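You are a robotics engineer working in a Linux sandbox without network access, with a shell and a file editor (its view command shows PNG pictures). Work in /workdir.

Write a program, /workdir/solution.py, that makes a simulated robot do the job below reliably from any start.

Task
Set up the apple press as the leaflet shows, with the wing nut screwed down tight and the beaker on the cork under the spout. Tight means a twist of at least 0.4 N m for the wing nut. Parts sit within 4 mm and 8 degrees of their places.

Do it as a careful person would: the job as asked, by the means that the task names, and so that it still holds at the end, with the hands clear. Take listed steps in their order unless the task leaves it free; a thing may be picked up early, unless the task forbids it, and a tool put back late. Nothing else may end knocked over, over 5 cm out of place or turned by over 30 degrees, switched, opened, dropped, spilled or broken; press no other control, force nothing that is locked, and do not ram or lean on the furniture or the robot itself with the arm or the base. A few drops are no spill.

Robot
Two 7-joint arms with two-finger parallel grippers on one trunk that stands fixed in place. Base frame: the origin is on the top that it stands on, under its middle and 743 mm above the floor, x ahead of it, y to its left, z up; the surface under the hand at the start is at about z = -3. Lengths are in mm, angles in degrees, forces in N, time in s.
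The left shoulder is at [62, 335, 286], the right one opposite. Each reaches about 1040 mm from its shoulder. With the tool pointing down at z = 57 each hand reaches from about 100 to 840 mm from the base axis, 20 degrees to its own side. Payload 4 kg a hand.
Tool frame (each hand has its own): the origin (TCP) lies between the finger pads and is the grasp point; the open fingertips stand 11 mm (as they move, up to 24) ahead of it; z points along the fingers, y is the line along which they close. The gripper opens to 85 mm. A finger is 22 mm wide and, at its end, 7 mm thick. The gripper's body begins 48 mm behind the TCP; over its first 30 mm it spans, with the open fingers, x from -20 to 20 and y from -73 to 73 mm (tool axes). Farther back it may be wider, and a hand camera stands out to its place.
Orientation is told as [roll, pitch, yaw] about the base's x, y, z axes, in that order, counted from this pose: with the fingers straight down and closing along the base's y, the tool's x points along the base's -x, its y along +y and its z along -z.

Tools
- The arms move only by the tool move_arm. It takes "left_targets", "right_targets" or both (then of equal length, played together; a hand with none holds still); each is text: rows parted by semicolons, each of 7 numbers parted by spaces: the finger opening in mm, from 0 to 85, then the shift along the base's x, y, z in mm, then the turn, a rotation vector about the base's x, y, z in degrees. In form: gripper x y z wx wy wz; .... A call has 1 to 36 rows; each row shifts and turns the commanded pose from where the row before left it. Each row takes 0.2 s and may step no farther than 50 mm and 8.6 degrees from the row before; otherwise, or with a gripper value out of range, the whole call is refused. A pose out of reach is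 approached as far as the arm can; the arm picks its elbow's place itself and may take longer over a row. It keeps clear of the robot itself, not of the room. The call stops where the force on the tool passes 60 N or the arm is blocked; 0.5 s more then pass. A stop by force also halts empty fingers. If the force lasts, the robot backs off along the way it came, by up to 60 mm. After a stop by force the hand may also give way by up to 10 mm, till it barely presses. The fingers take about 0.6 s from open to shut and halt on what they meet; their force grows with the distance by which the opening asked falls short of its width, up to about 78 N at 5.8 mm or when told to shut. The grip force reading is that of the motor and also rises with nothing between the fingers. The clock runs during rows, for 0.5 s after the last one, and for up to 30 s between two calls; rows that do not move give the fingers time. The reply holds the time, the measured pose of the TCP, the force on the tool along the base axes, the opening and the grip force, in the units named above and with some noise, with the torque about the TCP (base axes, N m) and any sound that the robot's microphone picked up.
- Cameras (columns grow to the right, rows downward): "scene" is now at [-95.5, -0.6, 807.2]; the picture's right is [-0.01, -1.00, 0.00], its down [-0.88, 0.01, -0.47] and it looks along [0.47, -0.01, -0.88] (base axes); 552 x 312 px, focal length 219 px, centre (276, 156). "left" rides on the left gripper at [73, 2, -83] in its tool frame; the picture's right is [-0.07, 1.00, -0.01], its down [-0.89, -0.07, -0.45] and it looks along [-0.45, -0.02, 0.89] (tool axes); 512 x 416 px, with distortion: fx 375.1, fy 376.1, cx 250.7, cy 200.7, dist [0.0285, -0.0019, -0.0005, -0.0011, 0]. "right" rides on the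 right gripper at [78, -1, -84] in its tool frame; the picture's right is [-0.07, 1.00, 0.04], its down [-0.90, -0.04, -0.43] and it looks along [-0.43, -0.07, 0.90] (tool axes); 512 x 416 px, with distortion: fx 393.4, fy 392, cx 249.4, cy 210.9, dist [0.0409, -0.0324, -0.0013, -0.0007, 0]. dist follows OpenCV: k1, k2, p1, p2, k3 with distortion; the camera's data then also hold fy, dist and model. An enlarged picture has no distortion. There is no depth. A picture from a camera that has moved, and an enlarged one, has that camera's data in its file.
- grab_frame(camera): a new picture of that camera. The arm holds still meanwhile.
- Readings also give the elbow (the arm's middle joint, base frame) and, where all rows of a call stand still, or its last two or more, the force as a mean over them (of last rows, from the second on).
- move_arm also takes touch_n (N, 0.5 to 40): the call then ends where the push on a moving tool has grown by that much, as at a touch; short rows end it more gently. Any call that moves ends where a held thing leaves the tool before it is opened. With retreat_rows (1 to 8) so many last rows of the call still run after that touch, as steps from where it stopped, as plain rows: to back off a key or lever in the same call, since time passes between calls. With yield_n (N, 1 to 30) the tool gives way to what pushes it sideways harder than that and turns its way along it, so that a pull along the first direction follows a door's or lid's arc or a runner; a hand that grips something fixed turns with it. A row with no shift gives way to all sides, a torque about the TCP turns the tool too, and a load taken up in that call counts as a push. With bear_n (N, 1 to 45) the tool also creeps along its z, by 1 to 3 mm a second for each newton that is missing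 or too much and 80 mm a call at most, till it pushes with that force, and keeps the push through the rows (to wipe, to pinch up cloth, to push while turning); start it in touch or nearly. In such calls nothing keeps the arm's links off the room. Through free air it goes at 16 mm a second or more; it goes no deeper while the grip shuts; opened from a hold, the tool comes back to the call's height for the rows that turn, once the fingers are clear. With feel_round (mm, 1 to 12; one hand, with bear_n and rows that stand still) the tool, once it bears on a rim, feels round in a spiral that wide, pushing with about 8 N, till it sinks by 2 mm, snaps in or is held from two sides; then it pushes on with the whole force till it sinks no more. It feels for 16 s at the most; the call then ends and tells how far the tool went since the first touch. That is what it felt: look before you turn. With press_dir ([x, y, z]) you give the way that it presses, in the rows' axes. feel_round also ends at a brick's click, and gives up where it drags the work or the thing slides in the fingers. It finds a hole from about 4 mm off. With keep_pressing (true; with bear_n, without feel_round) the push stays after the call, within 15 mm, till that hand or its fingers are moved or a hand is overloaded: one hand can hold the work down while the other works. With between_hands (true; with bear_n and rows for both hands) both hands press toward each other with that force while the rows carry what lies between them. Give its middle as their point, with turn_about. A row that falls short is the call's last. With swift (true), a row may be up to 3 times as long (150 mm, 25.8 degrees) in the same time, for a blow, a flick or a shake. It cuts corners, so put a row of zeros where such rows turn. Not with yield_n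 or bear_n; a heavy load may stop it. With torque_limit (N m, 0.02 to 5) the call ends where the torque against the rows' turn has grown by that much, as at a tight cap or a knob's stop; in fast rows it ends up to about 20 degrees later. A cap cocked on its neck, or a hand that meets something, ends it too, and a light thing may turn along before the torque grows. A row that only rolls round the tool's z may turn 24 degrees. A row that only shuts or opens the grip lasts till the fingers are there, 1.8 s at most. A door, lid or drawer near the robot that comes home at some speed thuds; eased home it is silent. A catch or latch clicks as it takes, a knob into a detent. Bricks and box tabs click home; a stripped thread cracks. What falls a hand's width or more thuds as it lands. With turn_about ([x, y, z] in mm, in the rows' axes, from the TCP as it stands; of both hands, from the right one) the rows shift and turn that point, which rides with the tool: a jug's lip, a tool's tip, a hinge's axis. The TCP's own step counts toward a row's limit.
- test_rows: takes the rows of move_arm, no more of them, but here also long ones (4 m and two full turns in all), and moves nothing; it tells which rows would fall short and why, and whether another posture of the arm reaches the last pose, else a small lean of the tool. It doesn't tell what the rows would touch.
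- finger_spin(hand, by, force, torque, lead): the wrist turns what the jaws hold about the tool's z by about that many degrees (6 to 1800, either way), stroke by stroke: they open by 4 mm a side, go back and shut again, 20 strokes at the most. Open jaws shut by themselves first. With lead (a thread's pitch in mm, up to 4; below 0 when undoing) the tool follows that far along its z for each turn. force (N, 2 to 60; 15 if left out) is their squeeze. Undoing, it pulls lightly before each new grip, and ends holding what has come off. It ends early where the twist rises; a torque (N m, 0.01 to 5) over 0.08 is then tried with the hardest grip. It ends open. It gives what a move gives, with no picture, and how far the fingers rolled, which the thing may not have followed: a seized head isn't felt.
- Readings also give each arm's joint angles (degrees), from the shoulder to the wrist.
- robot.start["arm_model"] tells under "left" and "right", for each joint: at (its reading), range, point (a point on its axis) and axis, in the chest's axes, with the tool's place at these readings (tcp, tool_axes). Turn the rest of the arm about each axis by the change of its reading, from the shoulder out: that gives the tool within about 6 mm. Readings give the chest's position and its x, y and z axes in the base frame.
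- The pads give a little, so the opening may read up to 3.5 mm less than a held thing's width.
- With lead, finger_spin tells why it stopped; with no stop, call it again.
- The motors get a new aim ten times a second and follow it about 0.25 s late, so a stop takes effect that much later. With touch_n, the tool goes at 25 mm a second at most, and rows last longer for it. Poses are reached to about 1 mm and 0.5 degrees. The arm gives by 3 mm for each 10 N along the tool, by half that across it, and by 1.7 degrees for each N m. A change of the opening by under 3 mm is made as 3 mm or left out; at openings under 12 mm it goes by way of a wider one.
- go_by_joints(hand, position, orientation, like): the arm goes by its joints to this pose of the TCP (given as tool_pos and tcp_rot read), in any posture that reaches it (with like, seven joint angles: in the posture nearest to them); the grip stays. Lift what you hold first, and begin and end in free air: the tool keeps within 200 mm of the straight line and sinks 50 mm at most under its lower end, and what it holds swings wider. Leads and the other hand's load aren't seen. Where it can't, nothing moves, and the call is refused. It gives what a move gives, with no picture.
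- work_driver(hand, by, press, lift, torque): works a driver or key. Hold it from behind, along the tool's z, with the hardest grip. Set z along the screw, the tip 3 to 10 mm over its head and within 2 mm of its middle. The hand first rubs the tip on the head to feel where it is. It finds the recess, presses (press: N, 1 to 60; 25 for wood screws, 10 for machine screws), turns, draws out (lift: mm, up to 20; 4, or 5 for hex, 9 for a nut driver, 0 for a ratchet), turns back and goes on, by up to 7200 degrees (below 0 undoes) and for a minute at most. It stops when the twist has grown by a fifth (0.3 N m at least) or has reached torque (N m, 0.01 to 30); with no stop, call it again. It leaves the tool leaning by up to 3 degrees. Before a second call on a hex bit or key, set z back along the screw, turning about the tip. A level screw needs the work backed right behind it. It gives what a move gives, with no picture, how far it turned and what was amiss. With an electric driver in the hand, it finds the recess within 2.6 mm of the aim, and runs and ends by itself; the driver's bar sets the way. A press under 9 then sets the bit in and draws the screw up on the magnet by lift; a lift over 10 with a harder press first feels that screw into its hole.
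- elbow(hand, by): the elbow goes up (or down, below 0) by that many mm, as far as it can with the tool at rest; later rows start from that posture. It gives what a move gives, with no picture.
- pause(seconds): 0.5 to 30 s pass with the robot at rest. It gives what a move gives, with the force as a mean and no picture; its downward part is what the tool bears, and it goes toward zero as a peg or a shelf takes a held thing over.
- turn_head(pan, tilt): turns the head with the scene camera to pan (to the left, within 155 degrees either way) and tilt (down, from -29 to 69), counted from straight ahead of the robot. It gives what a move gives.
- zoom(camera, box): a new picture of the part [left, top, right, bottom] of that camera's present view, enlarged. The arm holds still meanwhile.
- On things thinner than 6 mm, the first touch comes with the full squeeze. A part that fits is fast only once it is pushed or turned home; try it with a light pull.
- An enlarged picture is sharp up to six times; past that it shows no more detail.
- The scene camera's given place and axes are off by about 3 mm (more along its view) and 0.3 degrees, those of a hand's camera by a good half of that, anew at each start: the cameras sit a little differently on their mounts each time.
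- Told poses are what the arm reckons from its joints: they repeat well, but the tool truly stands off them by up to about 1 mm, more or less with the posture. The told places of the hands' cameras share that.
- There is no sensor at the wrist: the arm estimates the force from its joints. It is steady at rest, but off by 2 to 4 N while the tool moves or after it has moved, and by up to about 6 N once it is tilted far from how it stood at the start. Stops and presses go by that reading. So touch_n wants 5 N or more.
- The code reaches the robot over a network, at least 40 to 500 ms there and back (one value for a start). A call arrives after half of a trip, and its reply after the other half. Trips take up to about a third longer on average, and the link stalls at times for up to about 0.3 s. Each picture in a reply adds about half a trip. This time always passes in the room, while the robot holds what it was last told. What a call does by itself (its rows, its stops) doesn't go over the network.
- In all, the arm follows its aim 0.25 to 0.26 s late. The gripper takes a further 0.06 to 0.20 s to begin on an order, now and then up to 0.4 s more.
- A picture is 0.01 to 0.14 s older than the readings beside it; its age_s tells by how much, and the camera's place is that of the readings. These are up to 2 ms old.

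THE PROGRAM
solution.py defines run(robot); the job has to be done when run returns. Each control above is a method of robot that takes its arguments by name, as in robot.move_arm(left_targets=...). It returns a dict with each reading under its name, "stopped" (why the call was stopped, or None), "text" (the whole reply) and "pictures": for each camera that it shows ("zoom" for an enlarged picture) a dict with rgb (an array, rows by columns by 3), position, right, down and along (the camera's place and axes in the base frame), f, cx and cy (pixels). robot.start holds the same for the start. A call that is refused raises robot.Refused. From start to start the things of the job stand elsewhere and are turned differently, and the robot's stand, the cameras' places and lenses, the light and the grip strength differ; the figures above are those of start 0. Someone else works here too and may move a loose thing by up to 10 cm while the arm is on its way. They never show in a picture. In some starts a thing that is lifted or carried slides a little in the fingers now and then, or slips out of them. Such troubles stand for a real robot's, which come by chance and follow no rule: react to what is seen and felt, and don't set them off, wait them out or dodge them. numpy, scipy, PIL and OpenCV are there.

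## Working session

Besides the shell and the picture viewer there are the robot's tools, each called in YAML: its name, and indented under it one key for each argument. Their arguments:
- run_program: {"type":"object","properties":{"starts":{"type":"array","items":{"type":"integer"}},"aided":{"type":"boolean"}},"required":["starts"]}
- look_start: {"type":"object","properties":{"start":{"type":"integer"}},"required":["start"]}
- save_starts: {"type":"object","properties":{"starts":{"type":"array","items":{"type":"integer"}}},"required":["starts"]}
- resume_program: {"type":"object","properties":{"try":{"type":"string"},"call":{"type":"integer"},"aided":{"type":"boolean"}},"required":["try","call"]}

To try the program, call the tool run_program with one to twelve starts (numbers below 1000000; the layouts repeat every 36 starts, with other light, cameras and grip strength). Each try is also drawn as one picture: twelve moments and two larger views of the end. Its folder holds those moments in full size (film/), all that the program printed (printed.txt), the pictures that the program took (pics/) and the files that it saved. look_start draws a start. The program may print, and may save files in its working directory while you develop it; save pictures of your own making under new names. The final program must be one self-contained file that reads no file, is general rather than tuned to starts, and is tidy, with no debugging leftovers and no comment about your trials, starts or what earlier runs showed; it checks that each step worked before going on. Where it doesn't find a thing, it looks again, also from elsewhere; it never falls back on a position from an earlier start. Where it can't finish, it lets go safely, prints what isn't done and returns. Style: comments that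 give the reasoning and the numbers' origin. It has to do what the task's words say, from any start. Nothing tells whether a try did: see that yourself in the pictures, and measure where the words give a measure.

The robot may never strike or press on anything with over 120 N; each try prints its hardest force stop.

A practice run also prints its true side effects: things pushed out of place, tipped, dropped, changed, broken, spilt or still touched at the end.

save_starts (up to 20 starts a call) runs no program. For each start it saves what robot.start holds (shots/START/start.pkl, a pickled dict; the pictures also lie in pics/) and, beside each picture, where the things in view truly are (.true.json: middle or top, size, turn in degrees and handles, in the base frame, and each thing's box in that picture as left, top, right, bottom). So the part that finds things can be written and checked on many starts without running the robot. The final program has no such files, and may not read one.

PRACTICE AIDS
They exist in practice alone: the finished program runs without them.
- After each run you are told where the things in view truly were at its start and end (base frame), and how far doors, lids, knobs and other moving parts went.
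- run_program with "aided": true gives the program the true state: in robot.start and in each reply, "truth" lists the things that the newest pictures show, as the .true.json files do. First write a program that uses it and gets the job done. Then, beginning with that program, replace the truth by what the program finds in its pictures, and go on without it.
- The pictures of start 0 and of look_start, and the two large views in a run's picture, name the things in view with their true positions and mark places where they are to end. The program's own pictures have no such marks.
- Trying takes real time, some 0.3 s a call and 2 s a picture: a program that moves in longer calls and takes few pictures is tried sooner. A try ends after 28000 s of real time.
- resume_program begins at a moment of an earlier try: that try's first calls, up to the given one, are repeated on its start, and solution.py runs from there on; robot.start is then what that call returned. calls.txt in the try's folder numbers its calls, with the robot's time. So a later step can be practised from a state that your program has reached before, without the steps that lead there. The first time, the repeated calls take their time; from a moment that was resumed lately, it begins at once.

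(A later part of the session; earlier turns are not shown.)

```bash
cd /workdir/dev; cat src/60_eyes.py; cat src/37_fallen.py
```

```text
# --------------------------------------------------------------------------------------
# Looking: where the press, the parts and the room's fixtures are.
# --------------------------------------------------------------------------------------

KIT = {"drain board": 1, "basket": 1, "half-moon": 2, "block": 4, "pressure plate": 1,
       "wing nut": 1, "beaker": 1}


class Eyes(Planner):
    def __init__(self, robot):
        readings = dict(robot.start)
        super().__init__([Arm(robot, readings, side) for side in ("left", "right")])
        self.robot = robot
        self.head, self.head_error = View("scene", readings["pictures"]["scene"]), np.zeros(3)
        self.gone = []   # parts, at the places where they then were not

    def look(self, arm=None, points=None):
        """A picture round the points, by that arm's camera or else by the head's."""
        lens = copy.copy(arm.lens if arm else self.head)
        if arm:
            lens.pose = arm.pose @ arm.mount
        box = np.r_[0, 0, lens.size]
        if points is not None:
            pixels = lens.project(points)
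            low = np.clip(pixels.min(axis=0), 0, lens.size - 40)
            box = np.r_[low, np.clip(pixels.max(axis=0), low + 40, lens.size)]
        picture = self.robot.zoom(camera=lens.camera, box=box.tolist())["pictures"]["zoom"]
        if not arm:
            balls = np.vstack([self.posts, *(each.body for each in self.arms)])
            return View("scene", picture, self.head_error, balls, [TRUNK])
        balls = np.vstack([self.posts, *(each.body[:LINKS] for each in self.arms)])
        view = View(arm.side, picture, arm.pose[:3, :3] @ arm.camera_error, balls)
        # The arm settles a little after a reply, so the picture tells best where the tool was.
        view.tool, view.width = View(arm.side, picture).pose @ inverse(arm.mount), arm.width
        other = self.other(arm)
        view.hands = [gripper(round(arm.width)).at(view.tool), other.hand(other.pose, other.width)]
        return view

    def calibrate(self, arm):
        """The open fingers give the camera's distance from them, the nearly shut ones its aim."""
        views = []
        for opening in (30, MAX_OPENING):
            arm.grip(opening)
            box = Box((-15, -opening / 2 - 13, -30), (15, opening / 2 + 13, fingertip(opening) + 5))
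            views.append(self.look(arm, apply(arm.pose, box.corners)))
            views[-1].hands = []
        error, result = fit_pads(views)
        if result.support > 0.6:
            arm.camera_error += error

    def face(self, arm, target, distance, slants, bearings):
        """Brings a hand's camera to look at the target, from one of these directions."""
        lines, screens = [], [TRUNK, self.press] if target[2] < 50 else []
        for slant, bearing in itertools.product(slants, bearings):
            # The target comes 6 degrees above the picture's middle, clear of the fingers.
            eye = (shift(*target) @ turn(z=bearing) @ turn(y=slant) @ shift(z=distance)
                   @ DOWN @ turn(z=-90) @ turn(x=-6))
            sight = target[None], eye[:3, 3]
            if not any([balls_hide(self.posts, *sight), *(each.hides(*sight) for each in screens)]):
                lines.append([eye @ inverse(arm.mount)] * 2)
        line = self.cheapest(arm, None, lines, self.courses(arm, lines), lambda index: 1, 0.01)
        return bool(line) and self.try_approach(line)

    def handiest(self, target):
        """The arms, first the one that has the target at an easy distance and room to move."""
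        return sorted(self.arms, key=lambda arm: (self.cramped(arm),
                                                  abs(norm(target - arm.chain.foot) - 480)))

    def survey(self):
        """The bench in four enlarged pictures by the head's camera, which overlap."""
        points = bench_map(self.press, 20, 80)
        rows, columns = np.array(points.shape[:2]) // 2 + 3
        return [self.look(None, points[::a][:rows, ::b][:, :columns].reshape(-1, 3))
                for a, b in itertools.product((1, -1), repeat=2)]

    def get_bearings(self):
        """Finds the press, with it the bench, and then what stands and lies on the bench."""
        for arm in (None, *self.arms):
            wide = self.look(arm)
            tray = find_tray(wide)
            if tray is not None:
                close = self.look(arm, tray + Box((-160, -160, -80), (160, 160, 80)).corners)
                self.press, result = fit_press(close, wide, tray)
                if result.support > 0.45:
                    break
        else:
            for arm in self.arms:   # upward is the one way that is surely free
                arm.move(stepped(arm.aim, 30 * UP, (0, 0, self.random.uniform(-20, 20))))
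            raise Trouble("the press was not found")
        self.leaflet, views = find_leaflet(wide, self.press), self.survey()
        self.measure_press()
        if not arm:
            # Where the head's camera sees the press now tells how far that camera is off.
            self.head_error[:2] = -fit([close], [(upright(self.press), ())], (5, 5, 1e-3, 1)).x[:2]
            for view in views:
                view.pose[:3, 3] = self.head.eye + self.head_error
        self.find_leaflet(wide)
        self.note(views, KIT, 0.4, [])

    def views_round(self, target, points, distance, slants):
        """Pictures of the points by the hands, from three sides if there is room."""
        views, bearings = [], np.arange(0, 360, 15)
        for arm in self.handiest(target):
            while len(views) < 3 and self.face(arm, target, distance, slants, bearings):
                views.append(self.look(arm, points))
                x, y, _ = views[-1].eye - target
                bearings = bearings[np.abs(wrap(bearings - np.degrees(np.arctan2(y, x)))) > 85]
        return views

    def measure_press(self):
        """Views from three sides give the press's size and height, which one view confounds."""
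        press, target = self.press, apply(self.press.frame, (15, 0, 110))
        views = self.views_round(target, around(press, 12), 340, [28])

        def place(x, view):
            # It grows about the tray, whose place is the best known.
            pose = stepped(press.pose, x[:3] - UP * TRAY_RIM * x[4] / 100, (0, 0, x[3]))
            return press.at(pose, press.scale * (1 + x[4] / 100))

        result = fit(views, [(place, ())], (8, 8, 8, 2, 3), (5, 5, 6, 1, 1.5))
        result = fit(views, [(place, ())], (8, 8, 8, 2, 3), (1.5, 1.5, 2, 0.5, 0.7), result.x)
        if len(views) < 2 or result.support < 0.5:
            raise Trouble("the press could not be measured")
        self.press = press = place(result.x, None)
        # If it stands nearer to the cameras than they made out, it is as much smaller.
        first, second = self.handiest(target)
        higher = self.feel_cork(first) or self.feel_cork(second) or 0
        self.press = press.at(stepped(press.pose, higher * UP),
                              press.scale * (1 - higher / (views[0].eye[2] - self.table)))

    def feel_cork(self, arm):
        """How much higher the fingertips meet the cork than expected, if they can get there."""
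        spot = shift(*apply(self.press.frame, (CORK_X + 18, 0, CORK_TOP)))
        poses = [spot @ turn(z=yaw) @ pinch(PAD_HALF, 0, 0, 0, 15) for yaw in range(0, 360, 30)]
        lines = [[hover, stepped(pose, 12 * UP), hover]
                 for pose in poses for hover in [self.free_air(pose, UP, 89)]]

        def gap_of(index):
            return (self.hand_gap(arm.hand(lines[index][1], 15)) - 6) / 4

        line = self.cheapest(arm, None, lines, self.courses(arm, lines), gap_of, 0.01)
        if not (line and self.try_approach(line)):
            return None
        hover, near, _ = line.poses
        arm.grip(15)
        arm.way_out = [hover]
        arm.move(near, pace=5, touch_n=TOUCH)
        arm.move(stepped(near, -22 * UP), pace=1.5, touch_n=TOUCH)
        higher = arm.pose[2, 3] - near[2, 3] + 12
        arm.back_out()
        if abs(higher) > 8:
            raise Trouble("the cork is not where it was seen")
        return higher

    def find_leaflet(self, view):
        """Where the arms hide it from the head, a hand looks along the back of the bench."""
        self.leaflet = find_leaflet(view, self.press) or find_leaflet(self.look(), self.press)
        for x, distance in ((350, 600), (250, 700), (-300, 600), (450, 520)):
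            target = apply(self.press.pose, (x, 230, 90))
            for arm in self.handiest(target):
                if not self.leaflet and self.face(arm, target, distance, (35, 50),
                                                  yaw_of(self.press.pose) - np.arange(45, 136, 15)):
                    self.leaflet = find_leaflet(self.look(arm), self.press)
                    break

    def missing(self):
        """The kinds of which not all parts are accounted for."""
        known = [part.kind for part in self.loose + self.fitted]
        return [kind for kind, count in KIT.items() if known.count(kind) < count]

    def last_seen(self, kinds):
        return [part.centre for part in self.gone if part.kind in kinds]

    def examine(self, kind, target, reach, seats=()):
        """Looks from several sides for a part within reach of the target."""
        plane = grid((-reach, reach + 1), (-reach, reach + 1), 4).reshape(-1, 3)
        heights = np.arange(self.table - 2, target[2] + 50, 4)
        centres = plane[norm(plane) <= reach, None] + [[*target[:2], z] for z in heights]
        # Its middle is in the open, and not much higher than what it lies on or against.
        clear = np.min([centres[..., 2] - self.table,
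                        *(thing.distance(centres) for thing in self.things)], axis=0)
        centres = centres[(clear > 6) & (clear < 45) & (heights > target[2] - reach)]
        points = target + Box((-1, -1, -0.3), (1, 1, 0.7)).corners * (reach + 45)
        views = self.views_round(target + 20 * UP, points, 250 + reach, (25, 40))
        if len(centres) and len(views) > 1:
            # Over its seat, it may have got caught on the spindle.
            guesses = [stepped(seat, z * UP) for seat in seats for z in range(0, 33, 8)]
            scrutiny = Scrutiny(views, Thing(kind, np.eye(4), self.press.scale),
                                self.press, self.things)
            sure, part = scrutiny.recognise(centres, guesses)
            if sure > 0.35:
                self.loose.append(at_rest(part, self.table))

    def note(self, views, kinds, least, examined):
        """Adds the missing parts that the views show. One that was lost may lie on any face."""
        samples = [Thing(kind, np.eye(4), self.press.scale)
                   for kind in self.missing() if kind in kinds]
        samples = [sample.at(face) for sample in samples
                   for face in faces(sample)[:None if self.last_seen([sample.kind]) else 1]]
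        for part in find_parts(views, self.press, samples, self.things, least):
            if part.kind not in self.missing():
                continue
            if part.kind not in FACES or not self.last_seen([part.kind]):
                self.loose.append(part)
            elif all(norm(part.foot - place) > 15 for place in examined):
                examined.append(part.foot)
                self.examine(part.kind, part.foot, 28)

    def search(self, kinds, rounds):
        """Looks for missing parts with the head, and with a hand where least has been seen."""
        points = bench_map(self.press, 40, 60).reshape(-1, 3) + 10 * UP
        free = np.min([thing.distance(points) for thing in self.things], axis=0) > 15
        last, examined = self.last_seen(kinds)[-1:], []
        chance = free * sum(np.exp(-(norm((points - place)[:, :2]) / reach) ** 2) / reach
                            for place, reach in zip([self.press.centre, *last], (400, 130)))
        # On or against other things, a part shows only on a close look.
        close_looks = dict(zip((2, 6), [*last, self.press.centre + 100 * UP] * len(last)))
        for k in range(rounds):
            if k in close_looks:
                for kind in set(kinds) & set(self.missing()):
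                    self.examine(kind, close_looks[k], 120)
            if not set(kinds) & set(self.missing()):
                return
            views = [] if k % 3 else self.survey()
            if k:
                near = cdist(points, points) < 110
                best = np.argmax(chance * (near @ chance))
                for arm in self.handiest(points[best]):
                    if self.face(arm, points[best], 420, (12, 30), range(0, 360, 30)):
                        views.append(self.look(arm))
                        break
                chance[near[best]] *= 0.4
            for view in views:
                chance[view.sees(points, self.things)] *= 0.3 if view.camera != "scene" else 0.7
            # A doubtful find is worth a closer look once nothing better turns up.
            self.note(views, kinds, max(0.4 - 0.1 * len(last) - 0.02 * k, 0.22), examined)


# --------------------------------------------------------------------------------------
# A part that has fallen may lie any way up, and on or against other things. Pictures
# from several sides tell how.
# --------------------------------------------------------------------------------------


def centred(part, pose, centre):
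    """The part turned as in this pose, with its middle at that point."""
    return part.at(shift(*(centre - part.at(pose).centre)) @ pose)


def at_rest(part, table):
    """A part that is seen about on the table, or about on one of its faces, is exactly so."""
    up, pose = part.pose[2, :3], part.pose
    for face in faces(part):
        for twin in twins(part.kind, face) if part.has_heading else [face]:
            if up @ twin[2, :3] > np.cos(np.radians(3)):
                pose = part.pose @ turn(*np.degrees(np.cross(twin[2, :3], up)))
    part = centred(part, pose, part.centre)
    high = part.foot[2] - table
    return part.at(stepped(part.pose, -high * UP)) if high < 3 else part


def unexplained(view, things):
    """The view without the edges of these things, so that they cannot pass for a part's."""
    rest = copy.copy(view)
    rest.ignored = np.zeros(view.size[::-1], np.uint8)
    for thing in things:
        edges = thing.edges(view.eye)
        edges = edges[view.sees(apply(thing.frame, edges[:, :3]), things)]
        if len(edges) and thing.kind in SOLIDS:
            ends = apply(thing.frame, edges[:, None, :3] + edges[:, None, 3:] * [[-3], [3]])
            width = int(3 * view.focal / np.median(norm(ends - view.eye))) + 1
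            cv2.polylines(rest.ignored, np.int32(view.project(ends).round()), False, 1, width)
    return rest


def edge_field(view, per_mm):
    """Which way the picture's edges run, as doubled angles, smeared over 2 mm to each side."""
    down, right = np.gradient(cv2.GaussianBlur(view.image, (0, 0), 0.4 * per_mm), axis=(0, 1))
    steps = -np.sum((right + 1j * down) ** 2, axis=-1) * per_mm ** 2
    field = steps / (np.abs(steps) + (2 * CLEAR_STEP) ** 2) * (view.ignored == 0)
    return cv2.GaussianBlur(np.float32(np.dstack([field.real, field.imag])), (0, 0), 2 * per_mm)


class Scrutiny:
    """The search for one part in a few pictures, among the things that are known."""

    def __init__(self, views, part, press, things):
        self.views, self.part, self.things, self.table = views, part, things, press.pose[2, 3]
        self.rests = [unexplained(view, things) for view in views]
        bench = bench_map(press, 15).reshape(-1, 3)
        seen = [bench[view.sees(bench, things)] for view in views]
        self.woods = [np.median(shades(view, (points if len(points) else bench)[None])[0], axis=0)
                      for view, points in zip(views, seen)]

    def plausible(self, centres):
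        """The centres round which the part's colour shows wherever they are in sight."""
        votes = np.zeros(len(centres))
        for view, wood in zip(self.views, self.woods):
            like = np.float32(oddness(self.part.kind, shade_of(view.image), wood) < 2.7)
            size = int(24 * view.focal / norm(centres.mean(axis=0) - view.eye))
            seen = view.sees(centres, self.things)
            columns, rows = view.project(centres[seen]).astype(int).T
            votes[seen] += np.where(cv2.blur(like, (size, size))[rows, columns] > 0.4, 1, -3)
        return centres[votes >= 2]

    def match(self, attitudes, centres, fields):
        """For each attitude, its best score at any of the centres, and the part at that one."""
        middle = centres.mean(axis=0)
        things = [centred(self.part, pose, middle) for pose in attitudes]
        scores = np.zeros((len(things), len(centres)))
        for view, field in zip(self.views, fields):
            seen = view.sees(centres, self.things)
            at = np.float32(view.project(centres))[:, None]
            size = np.float32(norm(middle - view.eye) / norm(centres - view.eye))[:, None, None]
            for score, thing in zip(scores, things):
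                edges = thing.edges(view.eye)
                edges = edges[np.linspace(0, len(edges) - 1, 40).astype(int)]
                pixels = view.project(apply(thing.frame, edges[:, :3]))
                ahead = view.project(apply(thing.frame, edges[:, :3] + edges[:, 3:]))
                angles = 2 * np.arctan2(*(ahead - pixels).T[::-1])
                found = cv2.remap(field, at + size * np.float32(pixels - view.project(middle)),
                                  None, cv2.INTER_NEAREST).reshape(len(at), -1)
                score += seen * (found @ np.float32(np.c_[np.cos(angles), np.sin(angles)]).ravel())
        return [(score.max(), centred(thing, thing.pose, centres[score.argmax()]))
                for score, thing in zip(scores, things)]

    def likely(self, centres, fields):
        """Tries the part in many attitudes, then near the best; returns ten that differ."""
        random = np.random.default_rng(0)
        attitudes = [turn(z=yaw) @ face for face in faces(self.part) for yaw in range(0, 360, 6)]
        attitudes += [turn(*spin) for spin in Rotation.random(700, 0).as_rotvec(degrees=True)]
        for _ in range(2):
            best = []
            for _, thing in sorted(self.match(attitudes, centres, fields), key=SCORE)[:-300:-1]:
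                if len(best) < 10 and all(apart(thing, other) > 7 for other in best):
                    best.append(thing)
            attitudes = [turn(*random.normal(0, spread, 3)) @ thing.pose
                         for thing in best for spread in np.linspace(0, 20, 50)]
        return best

    def refined(self, thing, *reaches):
        """How many of the pictures' edges the part explains near this pose, and how it lies."""
        for reach in reaches:
            model = floating(thing)
            result = fit(self.rests, [(model, self.things)], reach * np.array([1, 1, 1, 2, 2, 2]))
            thing = model(result.x, None)
        sunk = -min(thing.foot[2] - self.table, *(thing.gap_to(other) for other in self.things))
        count = sum(probe.count for probe in result.probes) * (sunk < 6)
        return (result.support - 0.4) * count * self.likeness(thing), thing, result

    def likeness(self, thing):
        """How much the colour within the thing's outline is the part's, from 0 to 1."""
        points = np.random.default_rng(0).choice(thing.points, (600, 3)).mean(axis=1)
        points = points[np.argsort(thing.distance(points))[:150]]
        odd = np.concatenate([oddness(thing.kind, shades(view, points[None])[0], wood)
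                              [view.sees(points, self.things)]
                              for view, wood in zip(self.views, self.woods)])
        return 1 / (1 + (np.median(odd) / 2.6) ** 6) if len(odd) else 0.0

    def recognise(self, centres, guesses):
        """How sure it is (0 to 1) that the part is at a guess or near a centre, and its pose."""
        centres, tries = self.plausible(centres), [self.part.at(pose) for pose in guesses]
        if len(centres):
            middle = centres.mean(axis=0)
            fields = [edge_field(rest, rest.focal / norm(middle - rest.eye)) for rest in self.rests]
            cells = np.round((centres - middle) / 80)   # a part looks the same all over a cell
            for cell in np.unique(cells, axis=0):
                tries += self.likely(centres[(cells == cell).all(axis=1)], fields)
        found = sorted((self.refined(thing, 3, 1.5) for thing in tries), key=SCORE)[-4:]
        # The coarse search hardly tells a part's ends and sides apart, so all of them are tried.
        found += [self.refined(centred(thing, thing.pose @ turn(x=roll), thing.centre), 3, 2, 1)
                  for _, thing, _ in found for roll in (0, 90, 180, 270)]
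        explained, thing, result = max(found, key=SCORE, default=(0, None, None))
        if explained <= 0:
            return 0.0, None
        # By chance alone, 0.3 of any edge finds support.
        in_sight = sum(probe.share for probe in result.probes) / len(self.views)
        return (result.support - 0.3) / 0.7 * np.sqrt(in_sight) * self.likeness(thing), thing
```

```bash
cd /workdir/dev; cat src/70_job.py src/80_run.py
```

```text
# --------------------------------------------------------------------------------------
# Taking a part up and putting it down.
# --------------------------------------------------------------------------------------


class Hands(Eyes):
    def forget(self, part, why):
        if part in self.loose:
            self.loose.remove(part)
            self.gone.append(part)
        raise Trouble(why)

    def locate(self, arm, part, views, reach):
        """Adds a view of a loose part and corrects its pose; two views also give its height."""
        screens = [thing for thing in self.things if thing is not part]
        height = 2 if self.other(arm).held else 0.7
        views.append(self.look(arm, around(part, 8 + 2 * reach)))
        seen, result = settle(views[-1:], part, screens, reach, height)
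        if result.support < 0.5 or result.share < 0.15:
            self.forget(part, f"the {part.kind} is not where it was")
        if part.kind in ("block", "wing nut") and not self.last_seen([part.kind]):
            # From afar, these two look the same upside down.
            over = centred(part, seen.pose @ turn(*OVER), seen.centre)
            if settle(views[-1:], over, screens, 1, height)[1].support > result.support:
                self.forget(part, f"the {part.kind} may lie upside down")
        part.pose = settle(views, seen, screens, 1, height)[0].pose if views[1:] else seen.pose

    def reach_for(self, part, line):
        """Sets the fingers round a part. It may be moved till the last, so the hand looks twice."""
        arm, grasp, hover, views = line.arm, line.grasp, line.poses[0], []
        on_part = min((twin @ grasp.pose for twin in twins(part.kind, np.eye(4))),
                      key=lambda each: norm(step_between(part.pose @ each, hover)[1]))
        arm.grasp, arm.way_out = grasp, [hover]
        arm.grip(grasp.wide)
        self.locate(arm, part, views, 6)
        pose = part.pose @ on_part
        if self.hand_gap(arm.hand(pose, grasp.wide), part) < -1:
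            raise Trouble(f"there is no room for the fingers beside the {part.kind}")
        near = pose @ shift(z=-8) if self.other(arm).held else stepped(pose, 5 * UP)
        if arm.move(between(pose, hover, 0.7), near, pace=5, touch_n=TOUCH):
            self.forget(part, f"the hand met something on its way to the {part.kind}")
        self.locate(arm, part, views, 2)
        pose = part.pose @ on_part
        if part.kind == "basket":
            # Only 16 mm of its wall stand above the pulp, so the finger feels for the pulp.
            arm.grip(grasp.width + 8)
            pose = stepped(pose, -5 * UP)
        if arm.move(pose, pace=2, touch_n=TOUCH - 2):
            arm.move(stepped(arm.aim, 1.5 * UP))
        arm.grip(grasp.width + RELEASE)

    def seize(self, part, lines):
        """Closes one hand, or both, on a part."""
        arm, grasp = lines[0][:2]
        for line in lines:
            self.reach_for(part, line)
        arm.team = [line.arm for line in lines]
        arm.grip(0)
        # The basket's wall lies aslant between the pads, which makes its width less sure.
        slack = 6 if part.kind == "basket" else 3
        if any(abs(each.width - grasp.width) > slack for each in arm.team):
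            arm.grip(grasp.wide)
            self.forget(part, f"the fingers missed the {part.kind}")
        arm.held = part.at(grasp.hold)

    def take(self, part, lines):
        """Picks a part up, with one hand or with both; returns the arm that leads."""
        arm, _, poses = lines[0][:3]
        self.approach(lines[0])
        for line in lines[1:]:
            self.travel(line.arm, line.postures[0])
        self.seize(part, lines)
        self.loose.remove(part)
        for each in arm.team:
            each.way_out = [stepped(each.aim, step_between(poses[2], poses[4])[0])]
        arm.move(stepped(arm.aim, 12 * UP), *arm.way_out, pace=12)
        for each in arm.team:
            each.way_out = []
        return arm

    def hand_over(self, giver, seats):
        """Passes the held part to the other hand, which takes it the right way up."""
        taker = self.other(giver)
        for _ in range(4):
            lines = self.meeting(giver, giver.held, giver.grasp, seats)
            with contextlib.suppress(NoWay):
                if lines:
                    self.approach(lines[0])
                    self.check_hold(giver)
                    self.travel(taker, lines[1].postures[0])
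                    self.seize(giver.held.at(giver.pose @ giver.held.pose), lines[1:])
                    taker.way_out = []
                    self.let_go(giver)
                    return taker
        raise NoWay(f"the hands cannot meet to pass the {giver.held.kind}")

    def check_hold(self, arm, view=None):
        """Measures how the part sits in the fingers, where it may have slid or turned."""
        held = arm.held
        view = view or self.look(arm, around(held.at(arm.pose @ held.pose), 20))
        spread = (2, 1, 2, 4, 3, 4) if held.kind == "basket" else (2, 0.4, 2, 0.5, 3, 0.5)
        result = fit([view], [(gripped(held), self.things)], spread)
        if result.support < 0.65:
            wider = fit([view], [(gripped(held), self.things)], 3 * np.array(spread))
            result = wider if wider.support > result.support + 0.05 else result
        arm.held = held.at(inverse(view.tool) @ gripped(held)(result.x, view).pose)
        if result.support < 0.45:
            raise Trouble(f"the {held.kind} has shifted in the fingers")

    def bring(self, arm, seats):
        """Carries the held part to above one of the seats, and returns that seat."""
        self.check_hold(arm)
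        if len(arm.team) > 1:
            seat = shift(*seats[0][:3, 3]) @ turn(z=yaw_of(arm.aim @ arm.held.pose))
            arm.move(self.place_line(arm.held, seat)[0], pace=12)
            self.check_hold(arm)
            return seat
        for _ in range(4):
            planned = arm.held
            # The hold is known to about 2 mm, so the hand may seem to graze by that much.
            line = self.placing(arm, planned, arm.grasp, seats, 0.004, 2)
            with contextlib.suppress(NoWay):
                if line:
                    self.approach(line)
                    self.check_hold(arm)
                    if apart(planned, arm.held) < 6:
                        return line.poses[2] @ planned.pose
        raise NoWay(f"the {arm.held.kind} cannot be put there as it is held")

    def under(self, part):
        """The fitted parts that carry a part in this seat."""
        return [thing for thing in self.fitted if thing.seat[2, 3] < part.pose[2, 3] - 6
                and thing.at(thing.seat).gap_to(part) < 1]

    def line_up(self, arm, seat):
        """The seat, shifted as far as the parts that carry it are, seen beside the held part.

        One picture of both is free of the errors of the arm and of the camera's place.
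        """
        part = arm.held.at(seat)
        below = self.under(part)
        view = self.look(arm, np.vstack([around(thing, 12) for thing in [part, *below]]))
        self.check_hold(arm, view)
        offsets = []
        for thing in below:
            screens = [arm.held.at(view.tool @ arm.held.pose),
                       *(other for other in self.things if other is not thing)]
            seen, result = settle([view], thing, screens, 1.2, 0.5)
            seen = seen if result.support > 0.6 and result.share > 0.2 else thing
            offsets.append(apply(inverse(seat) @ seen.pose @ inverse(thing.seat), seat[:3, 3]))
        x, y, _ = np.mean(offsets, axis=0)
        # A block's notches fix it only lengthwise.
        return seat @ shift(x, y * (part.kind != "block"))

    def lower(self, arm, seat, slack, offsets=()):
        """Lowers the held part till it bears; if that is too early, tries a little to the side."""
        for x, y in [(0, 0), *offsets]:
            pose = seat @ shift(x, y) @ inverse(arm.held.pose)
            height = arm.aim[2, 3] - pose[2, 3]
            arm.move(stepped(pose, height * UP), stepped(pose, -4 * UP), pace=3, touch_n=TOUCH)
            if arm.pose[2, 3] - pose[2, 3] < slack:
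                return
            arm.move(stepped(arm.aim, 5 * UP))
            self.check_hold(arm)
        raise Trouble(f"the {arm.held.kind} does not go down to its place")

    def put(self, arm, seats, fitting):
        """Puts the held part on one of the seats and lets go; returns it as it should lie."""
        seat, kind = self.bring(arm, seats), arm.held.kind
        hover, near, pose, *_ = self.place_line(arm.held, seat)
        arm.way_out = [hover]
        arm.move(hover)
        if not fitting:
            self.lower(arm, seat, 8)
        elif kind == "beaker":
            # It has 7 mm under the spout, and goes in with half of that under its foot.
            arm.way_out = [near, hover]
            if arm.move(near, stepped(pose, 3 * UP), pace=4, touch_n=TOUCH):
                raise Trouble("the beaker met something on its way under the spout")
            self.lower(arm, seat, 4)
        elif kind in THREADED:
            # The basket is caught 11 mm too high if it stands on the drain board's hub.
            self.lower(arm, seat, 7, ring(2, 5) + ring(4, 6))
        else:
            # The basket's rim is 16 mm above a half-moon's seat; notches are 4 mm deep.
            arm.move(stepped(pose, (12 if kind == "block" else 24) * UP), pace=5, touch_n=TOUCH)
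            offsets = ([(x, 0) for x in (1.5, -1.5, 3, -3)] if kind == "block"
                       else [(0, -1.5), (1.5, -1), (-1.5, -1), (0, 1.5), (0, -3)])
            lined_up = self.line_up(arm, seat)
            self.lower(arm, lined_up, 2.5 if kind == "block" else 4, offsets)
            # Its 2 mm of play take it back toward its place, so that errors do not add up.
            back = (seat - lined_up)[:3, 3] / 2
            arm.move(stepped(arm.aim, back / max(1, norm(back) / 1.5)))
        part = arm.held.at(seat)
        self.let_go(arm)
        return part

    def set_down(self, arm):
        """Puts the held part on a free spot, upright if the hold allows it, and returns it."""
        for face, spot in itertools.product(faces(arm.held), self.free_spots(8)):
            pitch = 45 if arm.held.at(face).has_heading else 360
            seats = [spot @ turn(z=yaw) @ face for yaw in range(0, 360, pitch)]
            if self.placing(arm, arm.held, arm.grasp, seats, slack=2):
                with contextlib.suppress(NoWay):
                    return self.put(arm, seats, fitting=False)
        raise Trouble(f"there is no place to put the {arm.held.kind} down")

    def let_go(self, arm):
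        arm.held = None
        arm.grip(max(arm.width, arm.grasp.width) + RELEASE)
        team, arm.team = arm.team, [arm]
        for each in team:
            each.way_out = [self.free_air(each.aim, -each.aim[:3, 2], 89)]
        for each in team:
            each.back_out()

    def inspect(self, views, part, screens):
        """How a part lies that should lie so, or None if it is not to be seen there."""
        def fitted(start):
            model, spin = floating(part.at(part.pose @ start)), 2 if part.has_heading else 1e-3
            result = fit(views, [(model, screens)], (2, 2, 1.5, 1.5, 1.5, spin))
            return result.support, model(result.x, None)

        support, seen = fitted(np.eye(4))
        # Most edges still fit if a block has slid along itself, or a half-moon round the basket.
        for step in (-30, -20, -10, 10, 20, 30) if part.kind in ("half-moon", "block") else ():
            other, slid = fitted(shift(step) if part.kind == "block" else turn(z=step))
            if other > support + 0.04:
                support, seen = other, slid
        return seen if support > 0.5 else None

    def find_wings(self, arm, nut):
        """Measures how high the nut sits on the spindle, and where its wings point."""
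        view, screens = self.look(arm, around(nut, 35)), [self.press]
        found = [settle([view], nut.at(nut.pose @ turn(z=yaw)), screens, 3, 4)
                 for yaw in range(0, 180, 12)]
        nut.pose = max(found, key=lambda each: each[1].support)[0].pose


def in_place(part, seat):
    """Within the task's 4 mm and 8 degrees, with a margin for the camera's error."""
    move, angle = part.centre - part.at(seat).centre, tilt_of(part.pose)
    if part.kind in THREADED:   # the spindle centres these better than the camera can tell
        move[:2] /= 2
    else:
        angle = norm(step_between(seat, nearest_twin(part, seat))[1])
    return norm(move) < 3.3 and angle < 5


def ring(radius, count):
    return [radius * turn(z=yaw)[:2, 0] for yaw in np.arange(count) * 360 / count]


# --------------------------------------------------------------------------------------
# The job.
# --------------------------------------------------------------------------------------

# The nut slips over the spindle's tip to NUT_START, where its thread (M12) takes hold.
NUT_START, NUT_HOME, PITCH = 232, 220, 1.75
# The twist, in N m, that is aimed at: twice what is asked, as its reading is off by up to 0.2.
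TIGHT = 0.9

# The leaflet's steps: a part and its seats (x, y, z, yaw) in the press's frame. Each height
# is the sum of the parts below, less 4 mm for each layer of notches.
LEAFLET = [("drain board", [(0, 0, TRAY_FLOOR, 0)]),
           ("basket", [(0, 0, 90, 0)]),
           ("half-moon", [(0, 0, 144, 0), (0, 0, 144, 180)]),
           ("block", [(24, 0, 164, 90), (-24, 0, 164, 90)]),
           ("block", [(0, 24, 180, 0), (0, -24, 180, 0)]),
           ("pressure plate", [(0, 0, 200, 0)]),
           ("wing nut", [(0, 0, NUT_START, 0)]),
           ("beaker", [(CORK_X, 0, CORK_TOP, 0)])]
PATIENCE = 12   # setbacks at one step


class Job(Hands):
    tight = False

    def seat(self, x, y, z, yaw):
        return self.press.pose @ shift(*np.multiply((x, y, z), self.press.scale)) @ turn(z=yaw)

    def empty_seats(self):
        """The leaflet's steps that are still to do, each as a kind and its seats."""
        steps = [(kind, [self.seat(*place) for place in places]) for kind, places in LEAFLET]
        steps = [(kind, [seat for seat in seats
                         if not any(np.array_equal(seat, part.seat) for part in self.fitted)])
                 for kind, seats in steps]
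        return [step for step in steps if step[1]]

    def accept(self, part, seats):
        """Counts a part as fitted if it sits in one of the seats; tells whether it does."""
        for seat in seats:
            if in_place(part, seat):
                part.seat, part.pose = seat, nearest_twin(part, seat)
                self.fitted.append(part)
        return part in self.fitted

    def fetch(self, kind, seats):
        """Picks up a part of this kind so that it can go to one of the seats; returns the arm."""
        plans = [self.pair] * (kind == "basket" and self.setbacks < PATIENCE / 2) + [self.choose]
        for plan, _ in itertools.product(plans, range(3)):
            parts = sorted((part for part in self.loose if part.kind == kind),
                           key=lambda part: norm((part.centre - self.press.pose[:3, 3])[:2]))
            # A part that lies amiss on the press comes first, as it is in the others' way.
            parts = [part for part in parts if part.foot[2] > self.table + 50] or parts
            for part in parts:
                lines = plan(part, seats)
                if lines:
                    return self.take(part, lines)
            for part in parts:
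                lines, places = self.passing(part, seats) if tilt_of(part.pose) > 45 else ([], None)
                if lines:
                    arm = self.hand_over(self.take(part, lines), places)
                    if places is seats:
                        return arm
                    self.loose.append(self.set_down(arm))
                    break
                # Out of a corner, a part is first brought to a free spot.
                lines, spot = self.relay(part, seats, plan)
                if lines:
                    self.loose.append(self.put(self.take(part, lines), [spot], fitting=False))
                    break
        raise Trouble(f"no {kind} was found within reach")

    def fit_part(self, kind, seats):
        self.search([kind], 12)
        for part in self.loose:
            if part.kind == kind and self.accept(part, seats):   # it fell into its place
                return self.loose.remove(part)
        arm = self.fetch(kind, seats)
        wanted = self.put(arm, seats, fitting=True)
        part = self.inspect([self.look(arm, around(wanted, 15))], wanted, self.things)
        if not (part and self.accept(part, seats)):
            self.gone.append(part or wanted)
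            raise Trouble(f"the {kind} does not seem to sit right")

    def recheck(self):
        """Whatever went wrong may have knocked the uppermost half-moons or blocks aside."""
        covered = [thing for part in self.fitted for thing in self.under(part.at(part.seat))]
        parts = [part for part in self.fitted if part not in covered and part.kind not in THREADED]
        if parts:
            points = np.vstack([around(part, 15) for part in parts])
            views = self.views_round(points.mean(axis=0), points, 270, (25, 40))
            for part in parts if views else ():
                self.fitted.remove(part)
                seen = self.inspect(views, part.at(part.seat), self.things)
                if not (seen and self.accept(seen, [part.seat])):
                    self.gone.append(seen or part)

    def twist(self, arm, start):
        """Turns the gripped nut by half a turn, or till it is tight; tells whether it is."""
        def turned(angle):
            return stepped(start, -PITCH * angle / 360 * UP, -angle * UP)

        angle = 0
        while arm.move(turned(90 + angle / 2), turned(180), torque_limit=TIGHT / 2):
            # A stop lets the twist off, so it is taken up again in small steps and read at rest.
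            angle = wrap(yaw_of(turned(90)) - yaw_of(arm.aim)) + 90
            for _ in range(10):
                angle = min(angle + 3, 180)
                arm.move(turned(angle))
                if arm.read("wrist_torque")[2] > TIGHT:
                    return True
                if angle == 180:
                    return False
        return False

    def tighten(self, nut):
        """Screws the nut down in half turns; between them the fingers go back over the wings."""
        line = self.screwing(nut)
        if self.setbacks:
            self.approach(line)
            self.find_wings(line.arm, nut)
            line = self.screwing(nut)
        arm, grasp, home = line.arm, line.grasp, self.seat(0, 0, NUT_HOME, 0)[2, 3]
        self.approach(line)
        self.reach_for(nut, line)
        start = arm.aim
        # It takes 14 strokes, and more where the pads slip on the hub till they meet the wings.
        for _ in range(24):
            arm.grip(0)
            tight = self.twist(arm, start)
            sunk = np.clip(nut.pose[2, 3] - home, 0, PITCH / 2)
            nut.pose = stepped(nut.pose, -sunk * UP, step_between(start, arm.aim)[1])
            start = stepped(start, -sunk * UP)
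            arm.grip(grasp.wide)
            if tight:
                break
            # The wings end 19 mm above the fingertips.
            arm.move(*(stepped(start, 25 * UP, -angle * UP) for angle in (180, 90, 0)))
            if arm.move(start, pace=5, touch_n=TOUCH):
                raise Trouble("the fingers met a wing of the nut")
        arm.back_out()
        self.find_wings(arm, nut)
        if not tight or nut.pose[2, 3] > home + 4:
            raise Trouble("the wing nut has not come down tight")
        self.tight = True

    def recover(self):
        """After a setback: both hands back in free air, and empty."""
        for arm in self.arms:
            if arm.held and len(arm.team) > 1:   # the hand that still has the basket keeps it
                basket = arm.held.at(arm.pose @ arm.held.pose)
                (other, keeper), arm.team = sorted(arm.team, key=lambda each: each.width), [arm]
                keeper.held = basket.at(inverse(keeper.pose) @ basket.pose)
                self.let_go(other)
            arm.team = [arm]
        for arm in self.arms:
            if arm.held:
                arm.grip(0)
                if arm.width < 2:
                    self.gone.append(arm.held.at(arm.pose @ arm.held.pose))
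                    arm.held = None
            if not arm.held and not arm.opening:
                arm.grip(arm.grasp.wide)
            arm.back_out()
        for arm in self.arms:
            if arm.held:   # it may not lie as it is thought to, so it is looked for anew
                self.gone.append(self.set_down(arm))

    def advance(self):
        """Does the next step of the leaflet."""
        if self.setbacks:
            self.recheck()
        nut = next((part for part in self.fitted if part.kind == "wing nut"), None)
        if nut and not self.tight:
            self.tighten(nut)
        else:
            self.fit_part(*self.empty_seats()[0])

    def persist(self, step, *arguments):
        for self.setbacks in range(PATIENCE):
            try:
                self.recover()
                return step(*arguments)
            except Trouble as trouble:
                print(f"Trying again, as {trouble}.")
        raise Trouble("a step failed too often")

    def assemble(self):
        for _ in range(2 * sum(KIT.values())):   # a part may have to be fitted again
            if self.empty_seats():
                self.persist(self.advance)

    def work(self):
        for arm in self.arms:
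            self.persist(self.calibrate, arm)
        self.persist(self.get_bearings)
        self.persist(self.search, KIT, 5)
        self.assemble()

    def stand_back(self):
        """Ends with empty hands, clear of the press."""
        with contextlib.suppress(Trouble):
            self.recover()
        for arm in self.arms:
            with contextlib.suppress(Trouble):
                if arm.held:   # with no free spot in reach, it is lowered on to what is below
                    depth = arm.held.at(arm.pose @ arm.held.pose).foot[2] - self.table
                    arm.move(stepped(arm.aim, -depth * UP), pace=5, touch_n=TOUCH)
                    self.let_go(arm)
                if self.press:
                    self.make_way(arm, self.press.balls)

    def report(self):
        fitted = collections.Counter(part.kind for part in self.fitted)
        left = [f"{count} x {kind} not in place"
                for kind, count in (collections.Counter(KIT) - fitted).items()]
        left += [] if self.tight else ["the wing nut is not tight"]
        print(f"Not done: {'; '.join(left)}." if left else "The press is set up.")


def run(robot):
    job = Job(robot)
    try:
        job.work()
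    except Trouble as trouble:
        print(f"Giving up, as {trouble}.")
    finally:
        job.stand_back()
        job.report()
```

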